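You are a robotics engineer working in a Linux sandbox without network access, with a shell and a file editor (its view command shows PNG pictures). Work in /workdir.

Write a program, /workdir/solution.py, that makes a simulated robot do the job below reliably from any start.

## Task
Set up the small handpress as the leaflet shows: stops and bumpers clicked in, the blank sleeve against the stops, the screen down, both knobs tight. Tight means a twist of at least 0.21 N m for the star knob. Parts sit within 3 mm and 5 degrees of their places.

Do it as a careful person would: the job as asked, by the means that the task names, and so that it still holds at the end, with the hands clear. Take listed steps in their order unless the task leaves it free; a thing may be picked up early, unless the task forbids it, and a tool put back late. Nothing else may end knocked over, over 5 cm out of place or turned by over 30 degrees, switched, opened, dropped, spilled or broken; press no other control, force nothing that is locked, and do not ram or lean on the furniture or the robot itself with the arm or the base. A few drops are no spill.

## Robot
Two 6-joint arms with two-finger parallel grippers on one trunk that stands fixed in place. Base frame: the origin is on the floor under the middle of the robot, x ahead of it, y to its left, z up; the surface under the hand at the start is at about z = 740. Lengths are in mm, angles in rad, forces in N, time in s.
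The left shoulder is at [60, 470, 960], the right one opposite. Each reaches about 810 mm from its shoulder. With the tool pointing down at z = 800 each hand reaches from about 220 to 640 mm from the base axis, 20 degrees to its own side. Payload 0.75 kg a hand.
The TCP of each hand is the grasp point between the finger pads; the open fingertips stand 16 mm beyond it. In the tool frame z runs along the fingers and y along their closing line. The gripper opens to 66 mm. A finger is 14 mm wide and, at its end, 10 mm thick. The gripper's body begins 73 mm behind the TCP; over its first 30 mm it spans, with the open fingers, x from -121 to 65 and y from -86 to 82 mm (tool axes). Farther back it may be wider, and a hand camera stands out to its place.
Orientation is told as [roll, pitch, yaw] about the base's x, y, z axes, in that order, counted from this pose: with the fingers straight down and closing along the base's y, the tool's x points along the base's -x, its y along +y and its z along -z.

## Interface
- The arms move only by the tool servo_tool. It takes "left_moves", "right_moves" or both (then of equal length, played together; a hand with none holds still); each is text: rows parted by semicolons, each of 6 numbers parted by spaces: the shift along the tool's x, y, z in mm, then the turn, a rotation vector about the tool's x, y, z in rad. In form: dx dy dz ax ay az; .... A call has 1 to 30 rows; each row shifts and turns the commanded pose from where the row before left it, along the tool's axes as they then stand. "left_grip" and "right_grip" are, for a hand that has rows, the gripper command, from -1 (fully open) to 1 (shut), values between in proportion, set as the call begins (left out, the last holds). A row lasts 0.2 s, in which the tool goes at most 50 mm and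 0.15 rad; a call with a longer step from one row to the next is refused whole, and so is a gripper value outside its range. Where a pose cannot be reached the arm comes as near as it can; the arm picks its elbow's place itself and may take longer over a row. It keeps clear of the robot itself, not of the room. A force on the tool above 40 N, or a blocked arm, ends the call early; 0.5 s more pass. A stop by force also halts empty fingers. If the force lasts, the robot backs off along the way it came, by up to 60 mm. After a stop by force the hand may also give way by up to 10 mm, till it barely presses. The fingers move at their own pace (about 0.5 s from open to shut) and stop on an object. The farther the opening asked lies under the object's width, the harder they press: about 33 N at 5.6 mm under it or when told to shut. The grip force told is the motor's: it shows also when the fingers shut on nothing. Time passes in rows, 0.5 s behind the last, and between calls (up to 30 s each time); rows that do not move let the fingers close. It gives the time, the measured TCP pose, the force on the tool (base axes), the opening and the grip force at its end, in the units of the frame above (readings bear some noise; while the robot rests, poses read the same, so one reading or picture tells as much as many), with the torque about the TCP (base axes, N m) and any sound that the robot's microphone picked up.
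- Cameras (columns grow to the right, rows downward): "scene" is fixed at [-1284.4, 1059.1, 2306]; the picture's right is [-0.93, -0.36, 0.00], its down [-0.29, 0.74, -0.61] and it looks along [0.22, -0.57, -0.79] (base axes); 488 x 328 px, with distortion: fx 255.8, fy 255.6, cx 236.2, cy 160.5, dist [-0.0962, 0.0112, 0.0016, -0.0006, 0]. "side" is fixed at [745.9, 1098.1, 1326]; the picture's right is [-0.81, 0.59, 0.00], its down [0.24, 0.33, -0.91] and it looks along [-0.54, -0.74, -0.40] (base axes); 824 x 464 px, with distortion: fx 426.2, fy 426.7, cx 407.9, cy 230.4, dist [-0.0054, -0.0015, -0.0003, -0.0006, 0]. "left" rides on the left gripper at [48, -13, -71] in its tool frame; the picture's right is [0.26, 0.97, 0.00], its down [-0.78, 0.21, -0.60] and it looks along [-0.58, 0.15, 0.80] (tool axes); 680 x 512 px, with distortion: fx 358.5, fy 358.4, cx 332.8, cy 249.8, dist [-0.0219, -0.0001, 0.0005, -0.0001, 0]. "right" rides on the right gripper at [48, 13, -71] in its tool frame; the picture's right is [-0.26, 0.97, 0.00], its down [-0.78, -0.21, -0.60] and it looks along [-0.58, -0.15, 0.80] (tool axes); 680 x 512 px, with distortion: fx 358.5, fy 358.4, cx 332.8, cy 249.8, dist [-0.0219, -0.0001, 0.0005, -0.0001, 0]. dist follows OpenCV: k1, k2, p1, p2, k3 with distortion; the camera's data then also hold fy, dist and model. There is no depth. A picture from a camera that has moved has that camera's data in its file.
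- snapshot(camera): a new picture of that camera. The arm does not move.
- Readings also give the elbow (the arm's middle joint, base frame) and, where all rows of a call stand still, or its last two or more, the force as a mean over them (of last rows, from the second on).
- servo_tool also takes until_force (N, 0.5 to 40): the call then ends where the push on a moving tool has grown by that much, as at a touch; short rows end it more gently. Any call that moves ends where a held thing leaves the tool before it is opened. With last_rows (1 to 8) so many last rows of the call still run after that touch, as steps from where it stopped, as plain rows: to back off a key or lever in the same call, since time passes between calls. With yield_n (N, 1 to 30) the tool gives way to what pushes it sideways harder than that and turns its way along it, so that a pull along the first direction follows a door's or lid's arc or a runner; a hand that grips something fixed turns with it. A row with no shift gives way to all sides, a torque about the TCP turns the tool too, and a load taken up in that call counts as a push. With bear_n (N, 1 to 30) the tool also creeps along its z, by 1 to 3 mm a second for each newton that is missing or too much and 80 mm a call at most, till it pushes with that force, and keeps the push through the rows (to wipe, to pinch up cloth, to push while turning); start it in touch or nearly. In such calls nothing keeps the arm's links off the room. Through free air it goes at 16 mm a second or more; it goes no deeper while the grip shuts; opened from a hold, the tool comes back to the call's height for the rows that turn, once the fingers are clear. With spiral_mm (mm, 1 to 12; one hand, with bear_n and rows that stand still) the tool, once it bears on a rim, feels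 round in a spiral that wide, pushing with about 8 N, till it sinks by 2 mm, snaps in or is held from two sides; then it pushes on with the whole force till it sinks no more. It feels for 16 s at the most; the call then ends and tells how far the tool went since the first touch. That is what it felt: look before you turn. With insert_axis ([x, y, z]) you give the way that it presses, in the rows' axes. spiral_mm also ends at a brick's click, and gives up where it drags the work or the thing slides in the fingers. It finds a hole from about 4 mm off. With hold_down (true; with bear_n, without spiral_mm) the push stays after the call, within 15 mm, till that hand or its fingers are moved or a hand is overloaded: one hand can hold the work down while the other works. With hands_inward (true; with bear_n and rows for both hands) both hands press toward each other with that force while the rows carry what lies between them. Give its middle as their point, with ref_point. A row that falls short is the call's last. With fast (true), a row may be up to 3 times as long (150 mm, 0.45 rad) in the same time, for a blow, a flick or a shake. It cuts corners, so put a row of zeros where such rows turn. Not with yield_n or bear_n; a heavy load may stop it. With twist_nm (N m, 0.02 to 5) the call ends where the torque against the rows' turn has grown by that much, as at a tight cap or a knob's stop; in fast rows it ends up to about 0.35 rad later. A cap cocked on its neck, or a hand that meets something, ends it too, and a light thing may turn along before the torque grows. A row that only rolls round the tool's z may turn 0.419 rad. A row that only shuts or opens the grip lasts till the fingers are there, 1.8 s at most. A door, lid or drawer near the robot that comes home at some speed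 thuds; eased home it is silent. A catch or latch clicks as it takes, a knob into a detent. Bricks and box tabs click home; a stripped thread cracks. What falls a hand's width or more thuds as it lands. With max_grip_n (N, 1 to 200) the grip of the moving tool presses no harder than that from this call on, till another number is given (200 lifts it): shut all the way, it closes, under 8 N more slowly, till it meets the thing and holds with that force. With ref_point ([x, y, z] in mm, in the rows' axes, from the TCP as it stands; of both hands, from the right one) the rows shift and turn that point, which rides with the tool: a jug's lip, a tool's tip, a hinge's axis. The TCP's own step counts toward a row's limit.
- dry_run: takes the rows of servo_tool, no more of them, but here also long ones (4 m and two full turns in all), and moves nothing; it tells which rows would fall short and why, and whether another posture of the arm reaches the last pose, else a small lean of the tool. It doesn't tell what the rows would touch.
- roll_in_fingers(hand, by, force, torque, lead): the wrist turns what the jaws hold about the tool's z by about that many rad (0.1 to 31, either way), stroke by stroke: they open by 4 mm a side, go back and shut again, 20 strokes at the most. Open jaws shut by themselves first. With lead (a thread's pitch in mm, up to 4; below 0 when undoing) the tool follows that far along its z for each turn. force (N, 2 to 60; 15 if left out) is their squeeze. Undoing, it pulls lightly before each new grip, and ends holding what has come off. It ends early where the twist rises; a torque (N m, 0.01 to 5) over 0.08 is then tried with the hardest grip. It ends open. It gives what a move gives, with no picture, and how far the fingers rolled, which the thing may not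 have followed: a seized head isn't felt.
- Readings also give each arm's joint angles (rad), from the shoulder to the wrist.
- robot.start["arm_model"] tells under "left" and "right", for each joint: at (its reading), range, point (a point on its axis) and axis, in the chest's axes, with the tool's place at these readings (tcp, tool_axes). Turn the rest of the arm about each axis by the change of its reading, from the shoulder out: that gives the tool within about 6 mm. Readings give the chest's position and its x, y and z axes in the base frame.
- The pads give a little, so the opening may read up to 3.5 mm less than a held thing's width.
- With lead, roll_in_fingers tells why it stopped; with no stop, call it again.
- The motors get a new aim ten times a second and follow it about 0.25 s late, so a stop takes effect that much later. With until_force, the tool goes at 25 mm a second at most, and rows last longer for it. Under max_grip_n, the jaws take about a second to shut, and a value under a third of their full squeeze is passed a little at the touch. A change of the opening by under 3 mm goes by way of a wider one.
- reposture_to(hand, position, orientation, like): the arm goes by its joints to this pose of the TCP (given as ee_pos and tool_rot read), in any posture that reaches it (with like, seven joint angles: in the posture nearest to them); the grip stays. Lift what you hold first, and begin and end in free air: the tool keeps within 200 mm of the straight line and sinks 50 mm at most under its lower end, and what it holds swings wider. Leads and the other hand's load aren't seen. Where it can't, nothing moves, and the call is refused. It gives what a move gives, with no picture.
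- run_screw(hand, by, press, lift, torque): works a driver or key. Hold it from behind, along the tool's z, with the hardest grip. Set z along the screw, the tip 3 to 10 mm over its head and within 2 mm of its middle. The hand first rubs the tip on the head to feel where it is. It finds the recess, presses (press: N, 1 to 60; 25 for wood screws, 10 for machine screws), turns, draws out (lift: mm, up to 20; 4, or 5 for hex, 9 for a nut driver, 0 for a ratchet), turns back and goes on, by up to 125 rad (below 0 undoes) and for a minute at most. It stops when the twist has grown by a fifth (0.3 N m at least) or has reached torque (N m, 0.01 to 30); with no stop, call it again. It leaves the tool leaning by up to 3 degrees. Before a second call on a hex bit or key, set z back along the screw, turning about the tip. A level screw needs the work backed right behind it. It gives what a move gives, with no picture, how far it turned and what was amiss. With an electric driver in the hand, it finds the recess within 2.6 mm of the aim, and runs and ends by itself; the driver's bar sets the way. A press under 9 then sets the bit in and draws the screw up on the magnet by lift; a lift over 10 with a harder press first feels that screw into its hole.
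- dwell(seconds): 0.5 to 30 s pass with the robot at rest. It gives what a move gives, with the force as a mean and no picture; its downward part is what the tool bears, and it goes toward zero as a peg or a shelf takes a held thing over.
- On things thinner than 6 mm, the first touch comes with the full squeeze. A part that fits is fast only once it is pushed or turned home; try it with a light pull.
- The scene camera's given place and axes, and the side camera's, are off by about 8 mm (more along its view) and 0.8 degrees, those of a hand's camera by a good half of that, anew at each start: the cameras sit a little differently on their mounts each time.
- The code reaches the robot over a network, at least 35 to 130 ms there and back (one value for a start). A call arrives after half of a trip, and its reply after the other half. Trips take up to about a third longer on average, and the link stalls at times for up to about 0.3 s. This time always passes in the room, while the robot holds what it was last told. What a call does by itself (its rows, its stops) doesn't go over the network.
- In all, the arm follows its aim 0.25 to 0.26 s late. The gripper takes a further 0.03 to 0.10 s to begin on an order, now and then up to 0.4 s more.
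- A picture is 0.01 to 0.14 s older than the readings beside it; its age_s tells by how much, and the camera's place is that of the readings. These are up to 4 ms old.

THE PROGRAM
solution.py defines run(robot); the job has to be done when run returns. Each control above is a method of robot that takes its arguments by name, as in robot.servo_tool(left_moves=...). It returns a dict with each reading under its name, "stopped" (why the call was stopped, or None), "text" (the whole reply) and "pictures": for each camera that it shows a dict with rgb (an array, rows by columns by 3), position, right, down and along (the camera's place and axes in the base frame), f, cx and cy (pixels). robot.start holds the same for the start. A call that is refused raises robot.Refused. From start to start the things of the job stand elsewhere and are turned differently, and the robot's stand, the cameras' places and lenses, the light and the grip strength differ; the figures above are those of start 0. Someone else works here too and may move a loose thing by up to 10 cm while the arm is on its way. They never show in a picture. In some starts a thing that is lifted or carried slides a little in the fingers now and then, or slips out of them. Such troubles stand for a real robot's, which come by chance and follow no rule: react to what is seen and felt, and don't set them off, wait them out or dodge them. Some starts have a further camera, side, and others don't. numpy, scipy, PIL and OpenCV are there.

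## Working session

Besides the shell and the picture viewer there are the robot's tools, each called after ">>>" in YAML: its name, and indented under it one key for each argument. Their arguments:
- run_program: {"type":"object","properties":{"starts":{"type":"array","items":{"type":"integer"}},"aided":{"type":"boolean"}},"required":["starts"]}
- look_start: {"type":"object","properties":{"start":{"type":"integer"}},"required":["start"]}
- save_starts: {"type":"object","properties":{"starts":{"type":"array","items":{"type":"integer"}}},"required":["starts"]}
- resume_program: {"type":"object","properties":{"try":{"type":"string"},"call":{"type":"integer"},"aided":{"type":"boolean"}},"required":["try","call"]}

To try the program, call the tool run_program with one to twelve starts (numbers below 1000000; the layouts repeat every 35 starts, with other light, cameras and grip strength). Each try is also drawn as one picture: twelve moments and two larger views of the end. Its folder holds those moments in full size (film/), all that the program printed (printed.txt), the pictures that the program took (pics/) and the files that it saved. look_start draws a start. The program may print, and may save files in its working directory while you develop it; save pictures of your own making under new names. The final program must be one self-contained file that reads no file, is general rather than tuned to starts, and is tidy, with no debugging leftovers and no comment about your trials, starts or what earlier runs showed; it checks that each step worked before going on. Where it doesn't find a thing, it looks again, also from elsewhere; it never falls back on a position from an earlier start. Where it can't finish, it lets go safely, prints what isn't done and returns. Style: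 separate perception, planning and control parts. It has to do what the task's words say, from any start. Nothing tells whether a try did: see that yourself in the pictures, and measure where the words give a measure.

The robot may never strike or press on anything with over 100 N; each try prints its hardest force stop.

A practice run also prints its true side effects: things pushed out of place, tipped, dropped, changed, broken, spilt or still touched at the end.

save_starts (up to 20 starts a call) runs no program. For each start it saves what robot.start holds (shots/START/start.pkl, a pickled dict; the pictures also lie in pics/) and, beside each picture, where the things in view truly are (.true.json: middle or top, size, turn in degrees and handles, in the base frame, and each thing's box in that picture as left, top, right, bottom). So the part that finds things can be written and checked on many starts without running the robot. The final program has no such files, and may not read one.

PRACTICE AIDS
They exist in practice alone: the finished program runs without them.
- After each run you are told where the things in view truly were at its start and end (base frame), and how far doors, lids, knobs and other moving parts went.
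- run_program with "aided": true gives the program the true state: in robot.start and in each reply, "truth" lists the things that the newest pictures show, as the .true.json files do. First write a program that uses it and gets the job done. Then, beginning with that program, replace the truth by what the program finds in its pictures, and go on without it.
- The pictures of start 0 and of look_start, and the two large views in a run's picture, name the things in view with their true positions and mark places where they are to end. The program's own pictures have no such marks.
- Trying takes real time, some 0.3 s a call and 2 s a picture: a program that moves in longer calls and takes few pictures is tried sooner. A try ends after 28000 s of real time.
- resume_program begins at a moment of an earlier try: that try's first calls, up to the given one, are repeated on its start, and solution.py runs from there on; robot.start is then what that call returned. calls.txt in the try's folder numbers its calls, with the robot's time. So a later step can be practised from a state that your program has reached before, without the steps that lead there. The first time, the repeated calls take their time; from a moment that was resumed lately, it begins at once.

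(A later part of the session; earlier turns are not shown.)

```bash
cd /workdir; cat src/53_scout.py src/54_hands.py
```

```text
# ----------------------------------------------------------------------------
# Control: looking for things
# ----------------------------------------------------------------------------

class Scout:
    """Takes the hands' cameras where they show what is wanted."""

    # Joint angles of either arm from which, taken together, the whole table shows several times.
    SURVEY = np.array([(0.68, 0.3, 1.39, 0.41, 1.45, 0.61), (0.68, 0.35, 1.57, 0.39, 0.89, 1.43),
                       (-0.05, 0.51, 1.22, 0.62, 1.43, 1.24), (-0.33, 0.66, 0.98, 0.58, 1.94, 0.81),
                       (0.14, 0.52, 1.08, 0.33, 1.93, 0.36), (-0.38, 0.34, 1.42, 0.09, 1.87, -0.72),
                       (0.22, 0.11, 1.76, -0.51, 1.48, -1.45), (0.8, 0.25, 1.65, -0.63, 0.85, -1.57),
                       (0.68, 0.6, 0.99, -0.58, 1.71, -0.51), (0.35, -0.1, 1.95, -0.3, 1.35, 0.2)])

    def __init__(self, rig, mover, scene):
        self.rig, self.mover, self.scene = rig, mover, scene
        self.surveys = 0

    def survey(self):
        """Pictures of the whole table, each time from somewhat other places."""
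        rig, views = self.rig, []
        arms = [arm for arm in rig.arms if not arm.held]
        change = np.array([-0.1, 0, 0, 0, 0, 0.5]) * (0, 1, 0.5, 1.5)[self.surveys % 4]
        self.surveys += 1
        for q in self.SURVEY + change:
            rig.follow({arm: rig.sweep(arm, q) for arm in arms}, dict.fromkeys(arms, FULL_OPENING), rest=2)
            views += [rig.look(arm) for arm in arms]
        return views

    def calibrate(self, views):
        """Find the arms' true poses and the bed together."""
        for arm in self.rig.arms:
            arm.eye.reset()
            arm.eye.seat([view for view in views if view.eye is arm.eye])
        bundle = Bundle(views, TABLE + 15)
        bundle.adjust([20, 12, 8, 5, 3, 2, 1, 0.7, 0.5])
        if not bundle.error < 0.6:
            raise Failure("the pictures do not agree on the arms' true poses")
        self.scene.set_bed(bundle.adjust([1.5, 1, 0.7, 0.5, 0.5], BED.shape, self.scene.find_bed(Relief(views, *WORKSPACE))))
        log("cal", len(bundle.spots), "%.2f" % bundle.error, self.scene.bed.place, yaw_of(self.scene.bed.pose) / DEG)

    def explore(self):
        """Get to know the arms and all that lies on the table."""
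        views = []
        while self.scene.bed is None:
            views += self.survey()
            try:
                self.calibrate(views)
            except Failure:
                if self.surveys > 2:
                    raise
        missing = self.scene.take_stock(Relief(views, *WORKSPACE))
        while missing and self.surveys < 4:
            missing = self.scene.take_stock(Relief(self.survey(), *WORKSPACE), anywhere=True)
        missing = [kind.name for kind in missing if kind not in (TRAY, BOARD)]
        if missing:
            raise Failure("not found: " + ", ".join(missing))

    def observe(self, arm, spot, distance=240, elevation=55, swing=0):
        """Take a picture of a spot; None if the camera cannot get there. Angles are in degrees."""
        T = plan_view(arm, spot, distance, elevation * DEG, swing * DEG, self.mover.ground(), self.rig.other(arm).tool)
        if T is None:
            return None
        self.mover.travel(arm, T, FULL_OPENING, rest=1)
        return self.rig.look(arm)

    def look_round(self, spot, distance, angles):
        """Pictures of a spot from some elevations and swings, by the nearest free hand."""
        free = sorted((arm for arm in self.rig.arms if not arm.held),
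                      key=lambda arm: np.linalg.norm(arm.chain.shoulder - spot) + 0.3 * np.linalg.norm(arm.tool[:3, 3] - spot))
        views = []
        for arm in free:
            if len(views) < 2:
                self.mover.park(self.rig.other(arm))
                views += filter(None, (self.observe(arm, spot, distance, *pair) for pair in angles))
        if not views:
            raise Failure("no camera can get a view")
        return views

    def locate(self, thing, hints):
        """Find a thing anew: at one of some poses, else near the first of them, else anywhere on the table."""
        scene, bed = self.scene, self.scene.bed
        radius = np.linalg.norm(thing.shape.corners(), axis=1).max()
        spot = np.r_[hints[0][:2, 3], min(hints[0][2, 3], scene.table + 70)]
        views = self.look_round(spot, 190 + 0.7 * min(radius, 160), ((58, -28), (58, 28)))
        if thing is not bed and bed.carries(thing) and not (scene.refit_bed(views) or bed.fresh):
            self.locate(bed, [bed.pose])
        if not scene.recognise(thing, views, hints):
            views += self.look_round(spot, 300, ((50, 55), (78, 0), (50, -55)))
            if not (scene.seek(thing, views, spot[:2] - radius - 135, spot[:2] + radius + 135, hints)
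                    or scene.seek(thing, self.tour(), *WORKSPACE, hints)):
                raise Failure(f"the {thing.kind.name} is not to be found")
        if thing is bed:
            scene.refit_bed(views)
        thing.fresh = True

    def tour(self):
        for arm in self.rig.arms:
            self.mover.park(arm)
        return self.survey()


# ----------------------------------------------------------------------------
# Control: taking things and letting them go
# ----------------------------------------------------------------------------

class Hands:
    """Takes, carries and leaves things, guided by the hands' cameras."""

    def __init__(self, rig, mover, scene):
        self.rig, self.mover, self.scene = rig, mover, scene

    def reach_for(self, thing, hold):
        """Bring the open fingers round a thing, looking at it on the way. Returns their grasp on it."""
        arm, mover, grasp = hold.arm, self.mover, hold.grasp.on_twin(inverse(thing.pose) @ hold.pose)
        mover.park(self.rig.other(arm))
        mover.travel(arm, mover.hover(arm, hold.tool, 75, hold.opening), hold.opening, rest=1)
        views, before, least = [self.rig.look(arm)], thing.pose, 0.2 if thing.fresh else 0.65 * thing.kind.sure
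        score = first = self.scene.refit_resting(thing, views)
        if score > 0.7 * least:
            mover.line(arm, arm.eye.tool(mover.above(arm, thing.pose @ grasp.tool, 25)), 20, rest=1)
            views.append(self.rig.look(arm))
            self.scene.refit_resting(thing, views)
            score = confirmation(thing.shape, thing.pose, views[1:], self.scene.others(thing))
        log("  reach", thing.kind.name, arm.name, "tilt %.0f" % (grasp.tilt / DEG), hold.opening, twist_between(before, thing.pose) * [1, 1, 1, 57, 57, 57], "%.2f %.2f" % (first, score))
        if score < least or gap(before, thing.pose) > 8 + 6 * thing.fresh:
            thing.pose = before
            raise Failure(f"the {thing.kind.name} is not where it was")
        thing.fresh = False
        T = thing.pose @ grasp.tool
        low = mover.ground(thing).headroom(carry(T, finger_points(hold.opening)))
        T = shifted(T, np.clip(0.6 - low, 0, 1.5) * Z)
        mover.line(arm, shifted(T, 10 * Z))
        self.rig.settle(arm, shifted(T, 10 * Z), tolerance=1.5, tries=2)
        mover.line(arm, T, 6)
        self.rig.settle(arm, T, tolerance=1.0, tries=3)
        return grasp

    def close_on(self, arm, thing, grasp):
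        """Shut the fingers on a thing, which they centre and square between them."""
        opening = arm.opening
        self.mover.grip(arm, 0, thing.kind.squeeze)
        if not -5 - 8 * grasp.rough < arm.opening - grasp.width < 2.5 + 5 * grasp.rough:
            log("  missed", arm.opening, grasp.width)
            arm.shunned.append(arm.q)
            self.mover.grip(arm, opening)
            raise Failure(f"the fingers missed the {thing.kind.name}")
        G = inverse(arm.tool) @ thing.pose
        G = shifted(G, -Y * carry(G, carry(grasp.tool, FINGERTIP))[1])
        if not grasp.rough:
            G = turned(G, np.cross(G[:3, :3] @ grasp.tool[:3, 1], Y), FINGERTIP)
        arm.held, arm.grasp, arm.style, arm.source = thing, G, grasp, None

    def pick(self, thing, hold):
        arm = hold.arm
        self.close_on(arm, thing, self.reach_for(thing, hold))
        arm.source = thing.pose
        self.mover.rise(arm, 30, 8, rest=1)
        self.inspect(arm, self.rig.look(arm))

    def put_back(self, arm):
        """Put the held thing down, so as to begin anew with it."""
        mover = self.mover
        T = plan_set_aside(arm, self.scene.bed.pose, mover.ground(arm.held))
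        log("  put back", T[:3, 3])
        mover.park(self.rig.other(arm))
        mover.travel(arm, arm.eye.tool(mover.above(arm, T, 25)))
        mover.line(arm, shifted(T, 8 * Z))
        self.rig.settle(arm, shifted(T, 8 * Z), tolerance=1.5, tries=2)
        mover.line(arm, T, 4)
        self.release(arm, arm.opening + 10)

    def inspect(self, arm, view):
        """Find in the hand's own picture how it holds its thing."""
        G, score = fit_in_hand(arm.held.kind, arm.grasp, view, arm.style.rough)
        log("  inhand", twist_between(arm.grasp, G) * [1, 1, 1, 57, 57, 57], "%.2f" % score, "open", arm.opening)
        if score > 0.2:
            arm.grasp, arm.held.pose = G, arm.tool @ G

    def release(self, arm, opening, height=35):
        arm.held = None
        self.mover.grip(arm, opening)
        self.mover.rise(arm, height)

    def withdraw(self, arm):
        """Draw the open fingers straight back, and park the hand."""
        self.mover.line(arm, arm.tool @ pose(-25 * Z), 6)
        self.mover.line(arm, arm.tool @ pose(-85 * Z), 30)
        self.mover.park(arm)

    def clear(self, arm):
        """Bring a hand out of whatever it has got into, and park it. It keeps only what comes along freely."""
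        mover = self.mover
        self.rig.sync(arm)
        with contextlib.suppress(Failure):
            if arm.held:
                mover.grip(arm, 0, arm.held.kind.squeeze)
        if not arm.held and arm.squeeze > 4 and arm.opening > 4:
            mover.grip(arm, arm.opening + 12)
        if arm.tool[2, 3] < self.scene.table + 125:
            try:
                mover.rise(arm, 25, 6)
            except Failure:
                arm.held = None
                mover.grip(arm, arm.opening + 8)
                mover.run(arm, [arm.q - SHOULDER * angle for angle in (0.02, 0.05, 0.09)])
        mover.park(arm)

    def set_down(self, hold):
        """Put the held thing down on a stage."""
        arm, mover = hold.arm, self.mover
        thing, local = arm.held, inverse(self.scene.bed.pose) @ hold.pose
        mover.travel(arm, shifted(hold.pose, 25 * Z) @ inverse(arm.grasp), rest=1)
        self.aim(arm)
        goal = self.scene.bed.pose @ local
        T, point = goal @ inverse(arm.grasp), arm.grasp[:3, 3]
        mover.line(arm, mover.swung(arm, T, point, 8))
        self.rig.settle(arm, mover.swung(arm, T, point, 6), point, tolerance=1.0, tries=3)
        mover.lower(arm, point, thing.place[2] - goal[2, 3], 1.5, wiggle=0)
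        log("  set", twist_between(goal, thing.pose) * [1, 1, 1, 57, 57, 57])
        self.release(arm, hold.opening)
        thing.pose = level(*thing.place[:2], goal[2, 3], yaw_of(thing.pose))

    def aim(self, arm, wary=True):
        """Find the held thing and the bed in one picture, so that the errors of the camera's pose cancel."""
        view = self.rig.look(arm)
        self.inspect(arm, view)
        if not self.scene.refit_bed([view]) and wary and not self.scene.bed.fresh:
            raise Failure("the bed is not where it was")
        return view

    def meet(self, giver, hold, twin):
        """Bring the other hand's open fingers round the thing that a hand holds out, looking at it on the way."""
        thing, taker, mover, views = giver.held, hold.arm, self.mover, []

        def goal(back):
            return thing.pose @ twin @ hold.grasp.tool @ pose(-back * Z)

        mover.travel(taker, goal(110), min(hold.grasp.width + 20, FULL_OPENING))
        for back in (60, 22):
            mover.line(taker, goal(back), 20, rest=1)
            views.append(self.rig.look(taker))
            before = thing.pose
            score = self.scene.refit(thing, views, (3, 3, 3, 0.04, 0.04, 0.04))
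            giver.grasp = inverse(giver.tool) @ thing.pose
            log("  meet", twist_between(before, thing.pose) * [1, 1, 1, 57, 57, 57], "%.2f" % score)
        mover.line(taker, goal(8), 6)
        self.rig.settle(taker, goal(8), tolerance=1.2, tries=3)
        mover.line(taker, goal(0), 4)
        self.rig.settle(taker, goal(0), tolerance=0.8, tries=3)

    def hand_over(self, giver, hold):
        """Pass a thing that is held from below to the other hand."""
        thing, taker = giver.held, hold.arm
        meeting, twin = plan_meeting(giver, taker, thing.kind, hold.grasp)
        self.mover.travel(giver, meeting @ inverse(giver.grasp), rest=1)
        self.inspect(giver, self.rig.look(giver))
        try:
            self.meet(giver, hold, twin)
            self.close_on(taker, thing, hold.grasp.on_twin(twin))
        except Failure:
            self.withdraw(taker)
            raise
        giver.held = None
        self.mover.grip(giver, giver.opening + 8)
        self.withdraw(giver)
        self.inspect(taker, self.rig.look(taker))

    def push(self, thing):
        """Push a thing that cannot be grasped to a freer place."""
        mover = self.mover
        arm, T, shift = plan_push(self.rig.arms, thing, mover.ground(thing))
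        log("  push", thing.kind.name, shift)
        mover.park(self.rig.other(arm))
        mover.travel(arm, arm.eye.tool(mover.above(arm, T, 30)), 0)
        self.rig.settle(arm, arm.eye.tool(mover.above(arm, T, 22)), tolerance=1.5, tries=3)
        mover.line(arm, T, 6)
        self.rig.settle(arm, T, tolerance=1.2, tries=2)
        mover.line(arm, shifted(T, shift), 3)
        mover.line(arm, shifted(T, shift - 4 * unit(shift)))
        mover.rise(arm, 30)
        thing.pose = shifted(thing.pose, shift - 3 * unit(shift))

    def touch(self, thing, spot, force):
        """Press on a spot of a thing with the shut fingertips. Returns the arm, and how high over the spot they stay."""
        mover = self.mover
        arm, T = plan_touch(self.rig.arms, spot, mover.ground(thing))
        mover.park(self.rig.other(arm))
        mover.travel(arm, mover.swung(arm, T, FINGERTIP, 22), 0)
        mover.line(arm, mover.swung(arm, T, FINGERTIP, 8))
        self.rig.settle(arm, mover.swung(arm, T, FINGERTIP, 6), tolerance=1.2, tries=3)
        mover.lower(arm, FINGERTIP, arm.tool[2, 3] - T[2, 3], force, wiggle=0)
        return arm, arm.tool[2, 3] - T[2, 3]
```

```bash
cd /workdir; cat src/56_fitting.py src/60_job.py
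```

```text
# ----------------------------------------------------------------------------
# Control: fitting each part to the press
# ----------------------------------------------------------------------------

class Fitter:
    """Fits each part to its seat: places it there from the hand, and then brings it all the way home."""

    # How far a part may be from its seat without being taken up again: sideways, in height, tilt and turn (degrees).
    LIMITS = {PLATEN: (2.2, 6, 3, 2), STOP: (2.5, 7, 15, 1), BUMPER: (2.5, 7, 15, 1), SLEEVE: (14, 2.5, 2, 6),
              SCREEN: (2.6, 13, 5, 2), JAW: (2.2, 2.5, 4.5, 4.5), KNOB: (3.5, 10, 12, 1), SQUEEGEE: (2.8, 2.8, 4.8, 4.8)}
    PRESS_SPOTS = {PLATEN: np.array([[-95, 0, 9], [95, 0, 9]]), SCREEN: np.array([[138, 0, 20], [-149, 0, 20]])}

    def __init__(self, rig, mover, scene, scout, hands):
        self.rig, self.mover, self.scene, self.scout, self.hands = rig, mover, scene, scout, hands

    def place(self, hold):
        ways = {PLATEN: self.platen, STOP: self.peg, BUMPER: self.peg, SLEEVE: self.sleeve, SCREEN: self.screen,
                JAW: self.jaw, KNOB: self.knob, SQUEEGEE: self.squeegee}
        thing, local = hold.arm.held, inverse(self.scene.bed.pose) @ hold.pose
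        ways[thing.kind](hold.arm, hold, local)
        self.scout.locate(thing, [thing.pose, self.scene.bed.pose @ local])

    def is_in(self, thing, seat):
        miss = self.scene.miss(thing, seat)
        log("  miss", thing.kind.name, miss * [1, 1, 1, 57, 57, 57])
        sizes = np.linalg.norm(miss[:2]), abs(miss[2]), np.linalg.norm(miss[3:5]) / DEG, abs(miss[5]) / DEG
        return np.all(np.less(sizes, self.LIMITS[thing.kind]))

    def finish(self, thing, seat):
        """Returns False if the part has to be taken up again."""
        ways = {PLATEN: self.press_home, STOP: self.click, BUMPER: self.click, SLEEVE: self.slide,
                SCREEN: self.press_home, KNOB: self.run_down}
        return self.is_in(thing, seat) and (thing.kind not in ways or ways[thing.kind](thing, seat))

    def tool_for(self, arm, local, height=0.0):
        """The tool's pose that brings the held thing a height over a pose in the bed's frame."""
        return self.scene.bed.pose @ shifted(local, height * Z) @ inverse(arm.grasp)

    def approach(self, arm, local, height, wary=True):
        self.mover.park(self.rig.other(arm))
        self.mover.travel(arm, arm.eye.tool(self.mover.above(arm, self.tool_for(arm, local), height)), rest=1)
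        view = self.hands.aim(arm, wary)
        if arm.style.has_slid(arm.grasp):
            raise Failure(f"the {arm.held.kind.name} has slid in the fingers")
        return view

    def watch(self, arm, spot):
        """Let the other hand's camera find the held thing and the bed, where the thing blocks its own hand's view."""
        scene, thing, other = self.scene, arm.held, self.rig.other(arm)
        views = [view for swing, elevation in ((20, 50), (-20, 33))
                 if (view := self.scout.observe(other, carry(scene.bed.pose, spot), 230, elevation, swing))]
        if not views:
            return
        if not (scene.refit_bed(views) or scene.bed.fresh):
            raise Failure("the bed is not where it was")
        for view in views:
            scene.anchor(view)
        score = scene.refit(thing, views, (2, 2, 2, 0.03, 0.03, 0.02), (8, 6, 4, 2, 2))
        log("   watched", len(views), twist_between(arm.tool @ arm.grasp, thing.pose) * [1, 1, 1, 57, 57, 57], "%.2f" % score)
        if score > 0.35:
            arm.grasp = inverse(arm.tool) @ thing.pose
        thing.pose = arm.tool @ arm.grasp

    def insert(self, arm, local, height, tip, depth, force, capture, test=None):
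        """Feel for the way in with a point of the held thing, which first touches a height over its seat."""
        T, point = self.tool_for(arm, local, height), carry(arm.grasp, tip)
        sight = unit(carry(T, point) - (arm.tool @ arm.eye.mount)[:3, 3])
        self.mover.line(arm, self.mover.swung(arm, T, point, 6))
        if not self.mover.seek(arm, T, point, sight, depth, force, capture, 7, test):
            raise Failure(f"the {arm.held.kind.name} does not go in")

    def sink(self, arm, local, height, force):
        """Lower the held thing straight to a height over its seat. Returns how high over the seat it stays."""
        point, goal = arm.grasp[:3, 3], (self.scene.bed.pose @ local)[2, 3]
        start, way = arm.tool, max(arm.held.place[2] - goal - height, 0.0)
        poses = [shifted(start, -drop * Z) for drop in np.linspace(0, way, int(way / 4) + 2)[1:]]
        self.mover.bear(arm, poses, -0.3 * force * Z, point)
        for _ in range(3):
            left = arm.held.place[2] - goal - height
            if left < 0.7 or self.mover.lower(arm, point, min(left, 3.0), force) < 0.3:
                break
        return arm.held.place[2] - goal

    def platen(self, arm, hold, local):
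        """Dip one corner into the recess, lead it into the recess's corner, and lay the platen down from there."""
        mover, thing = self.mover, arm.held
        self.approach(arm, local, 32)
        bed = self.scene.bed.pose
        end = -np.sign(bed[0, 0])
        side = np.sign((arm.chain.shoulder - thing.place) @ bed[:3, 1])
        corner = local[:3, 3] + (126 * end, 25 * side, 0)

        def lying(pitch, roll, off_end, off_side, height):
            T = turned(local, (-side * roll * DEG, end * pitch * DEG, 0), corner)
            return self.tool_for(arm, shifted(T, (-end * off_end, -side * off_side, 0)), height)

        def lead(a, b, count, force):
            """Returns how far the platen then is from its seat, toward the end wall."""
            poses = [lying(*values) for values in np.linspace(a, b, count + 1)[1:]]
            mover.bear(arm, poses, bed[:3, :3] @ (np.array(force) * (end, side, -1)), FINGERTIP)
            log("   lead", b, twist_between(bed @ local, thing.pose) * [1, 1, 1, 57, 57, 57], arm.force)
            return (carry(inverse(bed), thing.place) - local[:3, 3])[0] * end

        mover.line(arm, lying(2.5, 8, 12, 6, 15), 8)
        self.rig.settle(arm, lying(2.5, 8, 12, 6, 13), tolerance=1.2, lever=120, tries=3)
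        lead((2.5, 8, 12, 6, 13), (2.5, 8, 12, 6, 2), 4, (0, 0, 1))
        past = max(lead((2.5, 8, 12, 6, 2), (2, 8, -4, 5, 3), 5, (3, 0, 1.5)), 0.0)
        if past > 6.5:
            raise Failure("the platen misses the end of the recess")
        lead((2, 8, -2 - past, 5, 3), (0, 8, -1 - past, 4, 4), 3, (2.5, 0, 2.5))
        lead((0, 8, -1 - past, 4, 4), (0, 8, -1 - past, -2, 4), 3, (1.5, 3, 2.5))
        lead((0, 8, -1 - past, -2, 4), (0, 0, -1 - past, -1, 2), 5, (1, 2, 2))
        lead((0, 0, -1 - past, -1, 2), (0, 0, -past, 0, 0), 2, (0, 0, 5))
        mover.lower(arm, FINGERTIP, 0, 7)
        left = thing.place[2] - (bed @ local)[2, 3]
        log("   platen left", left, twist_between(bed @ local, thing.pose) * [1, 1, 1, 57, 57, 57])
        if left > 5.5:
            raise Failure("the platen does not go into the recess")
        self.hands.release(arm, hold.opening)

    def press_home(self, thing, seat):
        """Press a part down with the fingertips where it stands proud."""
        spots = self.PRESS_SPOTS[thing.kind]
        for force in (8, 14, 0):
            proud = carry(thing.pose, spots)[:, 2] - carry(self.scene.bed.pose @ seat, spots)[:, 2]
            log("   proud", proud)
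            if proud.max() < 1.5 or not force:
                return proud.max() < 2.5
            arm, _ = self.hands.touch(thing, carry(thing.pose, spots[proud.argmax()]), force)
            self.mover.rise(arm, 25)
            self.scout.locate(thing, [thing.pose, shifted(thing.pose, -proud.mean() * Z)])

    def peg(self, arm, hold, local):
        self.approach(arm, local, 30)
        self.rig.sounds.clear()
        self.insert(arm, local, STEM, -STEM * Z, 3.0, 2.5, 1.2)
        self.sink(arm, local, 1.0, 2.0)
        self.hands.release(arm, hold.opening, 25)

    def click(self, thing, seat):
        """Press a peg's head till it clicks, or till it is felt to be down."""
        top = carry(self.scene.bed.pose @ seat, thing.shape.corners()[:, 2].max() * Z)
        for force in (12, 18):
            if not self.rig.heard("snap"):
                arm, left = self.hands.touch(thing, top, force)
                log("   press", force, left, self.rig.sounds)
                self.mover.rise(arm, 25)
        if self.rig.heard("snap"):
            return True
        self.scout.locate(thing, [thing.pose])
        return self.is_in(thing, seat) and left < 0

    def sleeve(self, arm, hold, local):
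        """Lay the sleeve down just short of the stops."""
        mover, local = self.mover, shifted(local, (4.0, -3.0, 0))
        self.approach(arm, local, 30)
        T = self.tool_for(arm, local)
        T = shifted(T, -mover.ground(arm.held).headroom(carry(T, finger_points(arm.opening))) * Z)
        mover.line(arm, mover.swung(arm, T, FINGERTIP, 8))
        self.rig.settle(arm, mover.swung(arm, T, FINGERTIP, 6), tolerance=1.2, lever=120, tries=3)
        mover.lower(arm, FINGERTIP, arm.tool[2, 3] - T[2, 3], 0.5, wiggle=0)
        self.hands.release(arm, hold.opening)

    def slide(self, thing, seat):
        """Slide the sleeve against the stops under the fingertips."""
        for attempt in range(5):
            miss, bed = self.scene.miss(thing, seat), self.scene.bed.pose
            if np.abs(miss[:2]).max() + 60 * abs(miss[5]) < 1.2 + 0.15 * attempt:
                return True
            arm, _ = self.hands.touch(thing, thing.place + 3 * Z, 3)
            start, way = arm.tool, bed[:3, :3] @ np.r_[(-2.5, 2.5) - miss[:2], 0]
            self.mover.bear(arm, [shifted(start, share * way) for share in (0.3, 0.6, 1, 1)], 2.5 * unit(way) - 3 * Z,
                            FINGERTIP)
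            log("   slid", (arm.tool[:3, 3] - start[:3, 3]) @ bed[:3, :3])
            self.mover.rise(arm, 25)
            self.scout.locate(thing, [thing.pose, shifted(thing.pose, -bed[:3, :3] @ miss[:3])])
            if not self.is_in(thing, seat):
                break
        return False

    def screen(self, arm, hold, local):
        """Thread the screen's two holes on the studs, circling while it comes down, and lay it on the bumpers."""
        mover, thing, height, holes = self.mover, arm.held, STUD_TOP - local[2, 3], np.array([144.0, 0, 0])
        self.approach(arm, local, height + 19, wary=False)
        mover.line(arm, self.tool_for(arm, local, height + 10), rest=1)
        self.watch(arm, (130, 25, 40))
        for attempt in range(4):
            T, point = self.tool_for(arm, local, height), carry(arm.grasp, holes)
            mover.line(arm, mover.swung(arm, T, point, 6))
            self.rig.settle(arm, mover.swung(arm, T, point, 4), point, tolerance=0.7, height=0.5)
            mover.lower(arm, point, carry(arm.tool, point)[2] - carry(T, point)[2] + 2, 0.0, wiggle=0)
            log("   screen at", carry(arm.tool, point) - carry(T, point))
            turns = np.arange(1, 29) / 28
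            spiral = np.c_[(1 + 2 * turns[:, None]) * circle(1, count=8)[np.arange(28) % 8], -2 - 6 * turns]
            mover.bear(arm, [shifted(T, shift) for shift in (*spiral, -8 * Z)], 0 * Z, point)
            log("   screen at", carry(arm.tool, point) - carry(T, point))
            self.hands.inspect(arm, self.rig.look(arm))
            self.watch(arm, (130, 25, 40))
            off = carry(inverse(self.scene.bed.pose) @ thing.pose, holes) - carry(local, holes)
            log("   holes", off)
            if off[2] < height - 4 and np.linalg.norm(off[:2]) < 2.5:
                break
            mover.rise(arm, 14, 5)
        else:
            raise Failure("the screen does not go on the studs")
        self.sink(arm, local, 3.0, 1.5)
        self.rig.settle(arm, self.tool_for(arm, local, 3.0), tolerance=1.2, tries=2)
        left = self.sink(arm, local, 0.0, 2.0)
        log("   screen left", left, twist_between(self.scene.bed.pose @ local, thing.pose) * [1, 1, 1, 57, 57, 57])
        if left > 10:
            raise Failure("the screen sticks on the studs")
        self.hands.release(arm, hold.opening)

    def jaw(self, arm, hold, local):
        height = STUD_TOP - local[2, 3]
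        self.approach(arm, local, height + 17)
        self.insert(arm, local, height, 0 * Z, 4.0, 4.0, 1.0)
        left = self.sink(arm, local, 0.5, 2.0)
        log("   jaw left", left, twist_between(self.scene.bed.pose @ local, arm.held.pose) * [1, 1, 1, 57, 57, 57])
        if left > 4:
            raise Failure("the jaw does not come down on the screen")
        self.hands.release(arm, hold.opening)

    def squeegee(self, arm, hold, local):
        self.approach(arm, local, 37, wary=False)
        self.mover.line(arm, self.tool_for(arm, local, 28), rest=1)
        self.watch(arm, (*SLOT, 25))
        self.insert(arm, local, 18, 0 * Z, 6.0, 1.5, 1.0)
        left = self.sink(arm, local, 0.0, 2.0)
        log("   squeegee left", left)
        if left > 8:
            raise Failure("the squeegee does not go down the slot")
        self.hands.release(arm, hold.opening)

    def knob(self, arm, hold, local):
        """Set the knob on its stud and turn it till the thread holds it."""
        height, point = STUD_TOP + 1 - local[2, 3], arm.grasp[:3, 3]
        stud, score = self.scene.find_stud(hold.pose, [self.approach(arm, local, height + 12, wary=False)])
        if score < 0.3 and not self.scene.bed.fresh:
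            raise Failure("the stud is not where it was")
        local = pose(carry(inverse(self.scene.bed.pose), stud), local[:3, :3])

        def turn(angle, force):
            start = arm.tool
            self.mover.bear(arm, [turned(start, -part * Z, carry(start, point))
                                  for part in np.linspace(0, angle, int(angle / 0.09) + 2)[1:]], -force * Z, point)

        def catches():
            start = arm.tool
            turn(0.5, 2.5)
            if self.mover.is_tied(arm, point):
                return True
            self.mover.line(arm, shifted(start, 6 * Z))
            return False

        self.insert(arm, local, height, 0 * Z, 3.0, 2.5, 1.2, catches)
        turn(hold.arc - 0.5, 0.5)
        self.hands.release(arm, hold.opening)

    def run_down(self, thing, seat):
        """Turn a knob clockwise, stroke by stroke, till the full grip meets a firm stop twice."""
        mover, rig = self.mover, self.rig
        lowest = (self.scene.bed.pose @ seat)[2, 3]
        thing.pose = level(*thing.place, yaw_of(thing.pose))
        seats = KNOB.twins(level(*thing.place[:2], lowest), 72)
        hold = Access(rig.arms, grasps_for(KNOB), seats, mover.ground(thing)).for_turning(2.4).cheapest()
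        if hold is None:
            raise Failure("no hand can turn the knob")
        arm, grasp, first = hold.arm, hold.grasp.tool, yaw_of(hold.pose)
        hold.pose = level(*thing.place, first)
        self.hands.reach_for(thing, hold)
        centre = thing.place.copy()
        log("   strokes", hold.grasp.tilt / DEG, hold.arc / DEG)

        def at(angle):
            return level(*centre, first - angle) @ grasp

        def now():
            return wrap(first - yaw_of(arm.tool @ inverse(grasp)) - 1.0) + 1.0

        def arc(end, step):
            return [mover.joints(arm, at(a)) for a in np.linspace(now(), end, int(abs(end - now()) / step) + 2)[1:]]

        def follow_pads():
            across = unit(arm.tool[:3, 1] * [1, 1, 0])
            centre[:] += 0.5 * across * (((arm.tool @ inverse(grasp))[:3, 3] - centre) @ across)

        def stroke(begin, end, opening, step, twist):
            mover.run(arm, arc(begin, 0.135), rest=1)
            mover.grip(arm, opening)
            if abs(arm.opening - 30.5) > 3:
                mover.grip(arm, 44)
                raise Failure("the knob is not on its stud")
            follow_pads()
            stopped = rig.send({arm: arm.aims(arc(end, step))}, twist_nm=twist)
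            follow_pads()
            turn = now() - begin
            mover.grip(arm, 44)
            centre[2] = max(centre[2] - turn / (2 * np.pi), lowest)
            log("   stroke %.0f" % (turn / DEG), centre, stopped or "")
            return "torque" in (stopped or "")

        begin = max(hold.arc / 2 - 0.5, 0.0)
        for _ in range(int(9 * 2 * np.pi / hold.arc)):
            if stroke(0.0, hold.arc, 28, 0.135, 0.12) and all(
                    stroke(begin, min(begin + 1.0, hold.arc), 0, 0.02, 0.4) for _ in range(2)):
                mover.rise(arm, 35)
                self.scout.locate(thing, [level(*centre), self.scene.bed.pose @ seat])
                if self.is_in(thing, seat) and self.scene.miss(thing, seat)[2] < 2.5:
                    return True
                break
        raise Failure("the knob does not get tight")


# ----------------------------------------------------------------------------
# The job
# ----------------------------------------------------------------------------

class Job:
    """Goes through the leaflet's steps, and makes up for what goes wrong."""

    ROUNDS = 12     # of acting and checking, for one step
    PULLS = 6       # at the bed, in all

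    def __init__(self, robot):
        self.rig, self.scene = Rig(robot), Scene()
        self.mover = Mover(self.rig, self.scene)
        self.scout = Scout(self.rig, self.mover, self.scene)
        self.hands = Hands(self.rig, self.mover, self.scene)
        self.fitter = Fitter(self.rig, self.mover, self.scene, self.scout, self.hands)
        self.part = None    # the thing that the present step is about
        self.done = self.pulls = 0

    @property
    def holder(self):
        return next((arm for arm in self.rig.arms if arm.held), None)

    def pull_bed(self):
        """Draw the bed nearer by its recess, where its studs lie too far away and there is room."""
        bed, mover = self.scene.bed, self.mover
        while self.pulls < self.PULLS:
            way = plan_pull(self.rig.arms, bed, mover.ground(*filter(bed.carries, self.scene.things)))
            arm, T = plan_hook(self.rig.arms, bed.pose, mover.ground()) if way >= 8 else (None, None)
            if arm is None:
                return
            self.pulls += 1
            local = inverse(bed.pose) @ T
            mover.park(self.rig.other(arm))
            mover.travel(arm, shifted(T, 50 * Z), FULL_OPENING, rest=1)
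            if not (self.scene.refit_bed([self.rig.look(arm)]) or bed.fresh):
                raise Failure("the bed is not where it was")
            T = bed.pose @ local
            mover.line(arm, mover.swung(arm, T, FINGERTIP, 22), opening=0, rest=2)
            self.rig.settle(arm, mover.swung(arm, T, FINGERTIP, 12), tolerance=1.5, tries=3)
            mover.lower(arm, FINGERTIP, arm.tool[2, 3] - T[2, 3], 1.0, wiggle=0)
            log("  hook", twist_between(T, arm.tool)[:3])
            came = np.zeros(3)
            if arm.tool[2, 3] < T[2, 3] + 3:
                came = mover.drag(arm, -(way + HOOK_GAP - 1) * X)
            else:
                arm.shunned.append(arm.q)
            mover.line(arm, shifted(arm.tool, 3 * X))
            mover.rise(arm, 30)
            self.scout.locate(bed, [shifted(bed.pose, share * min(came[0] + HOOK_GAP, 0) * X) for share in (1, 0.75, 0.5, 0)])
            log("pulled", way, came, bed.place - bed.home)

    def slide_tray(self, tray, shift):
        """Draw the tray along by one of its blocks, with all that lies on it."""
        hold = Access(self.rig.arms, grasps_for(TRAY), [tray.pose], self.mover.ground(tray)).cheapest()
        if hold is None:
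            raise Failure("the tray cannot be grasped")
        self.hands.reach_for(tray, hold)
        self.mover.grip(hold.arm, 0)
        came = self.mover.drag(hold.arm, shift)
        self.scene.put(tray, shifted(tray.pose, came))
        self.hands.release(hold.arm, hold.opening)
        self.scout.locate(tray, [tray.pose, shifted(tray.pose, -came * [1, 1, 0])])
        log("tray", shift, came, tray.place - tray.home)

    def make_room(self, thing):
        """Do something about a thing that cannot be grasped where it is taken to lie."""
        if thing.fresh:
            shifts = [(tray, shift) for tray in self.scene.all(TRAY) if (
                shift := plan_tray_shift(self.rig.arms, thing, tray, self.scene.things, self.scene.table)) is not None]
            if shifts:
                self.slide_tray(*shifts[0])
            else:
                self.hands.push(thing)
        self.scout.locate(thing, [thing.pose])

    def choose(self, kind, seat, detour):
        """The first leg of the way to a seat, for the part at hand or else for the easiest thing of a kind."""
        things = [self.part] if self.part else self.scene.loose(kind)
        legs = [plan_leg(self.rig.arms, thing, self.scene.bed.pose, seat, self.mover.ground(thing), detour)
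                for thing in things]
        self.part, leg = min(zip(things, legs), key=lambda pair: pair[1].cost)
        return leg

    def fetch(self, kind, seat):
        """Get a thing into a hand so that it can be fitted to a seat. Returns the hold for that."""
        detour = 2.0
        for _ in range(14):
            leg, holder = self.choose(kind, seat, detour), self.holder
            log("leg", kind.name, self.part.place, "%.1f" % leg.cost, "held" if holder else "", "staged" * leg.staged, "t %.0f" % self.rig.reply["t"])
            if not np.isfinite(leg.cost) and holder:
                self.hands.put_back(holder)
                self.scout.locate(self.part, [self.part.pose])
            elif not np.isfinite(leg.cost):
                self.make_room(self.part)
            elif holder is None:
                self.hands.pick(self.part, leg.take)
            elif leg.leave.arm is not holder:
                self.hands.hand_over(holder, leg.leave)
            elif leg.staged:
                self.hands.set_down(leg.leave)
                detour += 3
            else:
                return leg.leave
        raise Failure(f"the {kind.name} cannot be grasped so that it fits")

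    def recover(self, setbacks):
        """Get the hands clear and find out how things stand. After every second setback, begin anew with the part."""
        for arm in sorted(self.rig.arms, key=lambda arm: bool(arm.held)):
            self.hands.clear(arm)
        self.scout.locate(self.scene.bed, [self.scene.bed.pose])
        if self.holder and setbacks % 2 == 0:
            self.hands.put_back(self.holder)
        if self.part and not self.holder:
            self.scout.locate(self.part, [self.part.pose])

    def step(self, kind, seat):
        """Fit a thing of a kind to a seat, and see that it sits."""
        self.part, self.scene.bed.fresh = None, False
        setbacks, trouble = 0, None
        for _ in range(self.ROUNDS):
            try:
                if trouble:
                    self.recover(setbacks)
                    trouble = None
                if self.part and not self.holder and self.fitter.finish(self.part, seat):
                    return self.scene.settle(self.part, seat)
                if self.scene.loose(SCREEN) and not self.holder:
                    self.pull_bed()
                self.fitter.place(self.fetch(kind, seat))
            except TROUBLES as failure:
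                log("SETBACK", repr(failure), "t %.0f" % self.rig.reply["t"], self.rig.robot.n, "" if isinstance(failure, Failure) else traceback.format_exc())
                setbacks, trouble = setbacks + 1, failure
        raise Failure(trouble or f"the {kind.name} does not come to sit")

    def stand_down(self):
        """Put down what a hand still holds, and take both hands clear."""
        for arm in self.rig.arms:
            with contextlib.suppress(*TROUBLES):
                if arm.held:
                    self.hands.clear(arm)
                if arm.held:
                    self.hands.put_back(arm)
            with contextlib.suppress(*TROUBLES):
                self.hands.clear(arm)

    def run(self):
        try:
            if self.scene.bed is None:
                self.scout.explore()
            for kind, seat in LEAFLET[self.done:]:
                log_step(self)
                self.step(kind, seat)
                self.done += 1
        except TROUBLES as failure:
            print(f"Stopped: {failure}. Not fitted:", ", ".join(kind.name for kind, _ in LEAFLET[self.done:]))
        else:
            print("The press is set up.")
        self.stand_down()


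def run(robot):
    Job(robot).run()
```

```bash
cd /workdir; cat exp/pl2.py; cat exp/a.py; cat exp/lab.py; cat exp/dev.py; cat exp/pl3.py; cat sb.sh; cat v/f5a.txt v/f5b.txt
```

```text
__name__='x'
exec(open('/workdir/exp/lay.py').read())
DROP={'stop':4,'bumper':4,'jaw':2,'knob':0,'platen':0,'sleeve':5,'screen':0,'squeegee':0}
def setup(s):
    th=truth_things(things(s)); st=pickle.load(open(f'/workdir/shots/{s}/start.pkl','rb')); A=[Arm(h,st) for h in HANDS]
    bed=[t for t in th if t.kind is BED][0]
    if not [t for t in th if t.kind is TRAY]: th.append(Thing(TRAY,[t for t in th if t.kind is SLEEVE][0].pose@pose((0,98,-10))))
    return th,A,bed
for s in map(int,sys.argv[1:]):
    th,A,bed=setup(s); t0=time.time(); out='%d:'%s; pull=[-41 if bed.place[0]>450 else 0,0,0]
    if s!=21: bed.pose=shifted(bed.pose,pull)
    for kind,S in LEAFLET:
        if s==21 and kind is SLEEVE:
            for t in th:
                if t is bed or t.seat is not None: t.pose=shifted(t.pose,pull)
        C=[t for t in th if t.kind is kind and t.seat is None]; best=None
        if not C: out+=' ?'; continue
        for t in C:
            g=Ground([o for o in th if o is not t],740.); lv=None; leg=plan_leg(A,t,bed.pose,S,g,2)
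            if best is None or leg.cost<best[0].cost: best=leg,t,lv,g
        leg,t,lv,g=best
        if np.isfinite(leg.cost): out+=' %s%.0f%s%s'%(kind.name[:2],leg.cost,'s'*leg.staged,'h'*(leg.take.arm is not leg.leave.arm)+('/%.0f'%(leg.leave.arc/DEG) if leg.leave.arc else ''))
        elif 1:
            tr=[o for o in th if o.kind is TRAY][0]; sh=plan_tray_shift(A,t,tr,th,740.)
            out+=' %s![%s t%.0f]'%(kind.name,t.place.round(),tilt_of(t.pose)/DEG)
            try:
                t1=time.time(); a,T,w=plan_push(A,t,g); out+=' push%s %.0f %.0fs'%(w[:2].round(),grasp_cost(A,kind,shifted(t.pose,w),g),time.time()-t1)
            except Failure: out+=' nopush'
            if sh is not None:
                out+=' tray%s'%sh[:2].round()
                for o in list(filter(tr.carries,th)): o.pose=shifted(o.pose,sh)
                leg=plan_leg(A,t,bed.pose,S,Ground([o for o in th if o is not t],740.),2); out+='%.0f'%leg.cost
        else: out+=' %s!(%s t%.0f y%.0f %.1f)'%(kind.name,t.place.round(),tilt_of(t.pose)/DEG,yaw_of(t.pose)/DEG,Access(A,grasps_for(kind),kind.twins(t.pose),g).costs.min())
        t.pose=bed.pose@S; t.seat=S
    print(out,'%.0fs'%(time.time()-t0),flush=True)
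def run(robot):
    import resource
    J=resume(robot) if CK else Job(_Proxy(robot)); _J[0]=J
    try: J.run()
    except Exception: log(traceback.format_exc()); raise
    log('END',J.done,'t',J.rig.reply['t'],'peak MB',resource.getrusage(resource.RUSAGE_SELF).ru_maxrss/1e3,'cpu',time.process_time())
def ck(J,name): dump(J,name+'.pkl'); log('CHECKPOINT',name,J.rig.robot.n,J.rig.robot.t)
def resume(robot):
    robot=_Proxy(robot); J=undump(CK[0],robot); robot.n=int(CK[1]); _J[0]=J; return J
def true(J,name): return [(t['centre'],t.get('yaw'),t.get('tilt')) for t in J.rig.robot.__dict__.get('last',[]) if name in t['name']]
def log_step(J): ck(J,"s%d"%J.done)
def overlay(scene,v,name):
    im=cv2.resize(v.rgb[:,:,::-1],None,fx=1.5,fy=1.5,interpolation=cv2.INTER_CUBIC)
    for t in scene.things:
        if np.linalg.norm(t.place-v.origin)<450:
            e=Edges(v,t.shape,t.pose,scene.others(t))
            if len(e.index):
                for p,w in zip(e.pixels*1.5+.25,e.support()): cv2.circle(im,(int(round(p[0]*16)),int(round(p[1]*16))),14,(0,255,0) if w>.4 else (255,0,255),-1,cv2.LINE_AA,4)
    cv2.imwrite(name,im[::-1,::-1])
_N=[0]
def _drawn(refit):
    def f(s,thing,views,*a,**k):
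        r=refit(s,thing,views,*a,**k)
        if len(views)<3: _N[0]+=1; overlay(s,views[-1],'o%03d_%s.jpg'%(_N[0],thing.kind.name))
        return r
    return f
Scene.refit=_drawn(Scene.refit)

def _numbered(look):
    def f(rig,arm):
        v=look(rig,arm); v.name='%03d_%s'%(getattr(rig.robot,'n',0),arm.name)
        import os; os.makedirs('st',exist_ok=True); w=copy.copy(v); w.rgb=None
        if _J[0] is not None: dump((w,_J[0].scene,[(a.held,a.grasp,a.style) for a in rig.arms]),'st/%s.pkl'%v.name)
        return v
    return f
_J=[None]
Rig.look=_numbered(Rig.look)
def state(run,name):
    v,scene,held=undump('/workdir/runs/%s/st/%s.pkl'%(run,name)); import glob,os
    key=lambda f:int(os.path.basename(f).split('_')[0])
    a=sorted(glob.glob('/workdir/runs/%s/st/*.pkl'%run),key=key); b=[f for f in sorted(glob.glob('/workdir/runs/%s/pics/*.png'%run),key=key) if key(f)>0 and f.endswith(('left.png','right.png'))]
    k=[os.path.basename(f)[:-4] for f in a].index(name)
    v.rgb=cv2.imread(b[k-len(a)])[:,:,::-1].copy()
    return v,scene,held
def _drawn2(f0):
    def f(s,thing,views,*a,**k):
        r=f0(s,thing,views,*a,**k); _N[0]+=1; overlay(s,views[0],'o%03d_find_%s.jpg'%(_N[0],thing.kind.name)); return r
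    return f
Scene.recognise=_drawn2(Scene.recognise); Scene.seek=_drawn2(Scene.seek)
import sys,pickle,glob
import numpy as np
for _f in sorted(glob.glob('/workdir/src/*.py'))+['/workdir/exp/harness.py','/workdir/exp/lab.py']: exec(compile(open(_f).read(),_f,'exec'))
import sys; A_=sys.argv[1:]; sys.argv=sys.argv[:1]
exec(open('/workdir/exp/pl2.py').read())
ims=[]
for s in map(int,A_):
    th,A,bed=setup(s); g=Ground(th,740.); h=g.maps[0].reshape(g.SIZE)[100:680,150:950]
    im=cv2.applyColorMap(np.clip((h-740)*6,0,255).astype(np.uint8),cv2.COLORMAP_TURBO)[::-1,::-1].copy(); cv2.putText(im,str(s),(10,40),0,1.2,(255,255,255),2); ims.append(im)
    print(s,[(t['name'],t['centre'],t.get('yaw'),t.get('tilt')) for t in things(s) if t['name'] in('clamp jaw','small squeegee','fittings board','press bed')])
cv2.imwrite('v/a.png',np.vstack([np.hstack(ims[i:i+2]) for i in range(0,len(ims),2)]))
# setbacks, pushes and step times of runs
for d in runs/$1_start*; do echo "== $d: $(grep '^END' $d/log.txt | cut -c1-60)"; awk '/^CHECKPOINT/{s=$2} /SETBACK|put back|  push|^tray|^pulled|Error/{print s, $0}' $d/log.txt | sed 's/  */ /g; s/Failure(//; s/\[ /[/g; s/ \]/]/g' | awk '{k=$1 $2 $3 $4 $5 $6; if(k!=p) print; else n++; p=k} END{if(n) print "  (+" n " repeats)"}' | cut -c1-${W:-150}; done
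```

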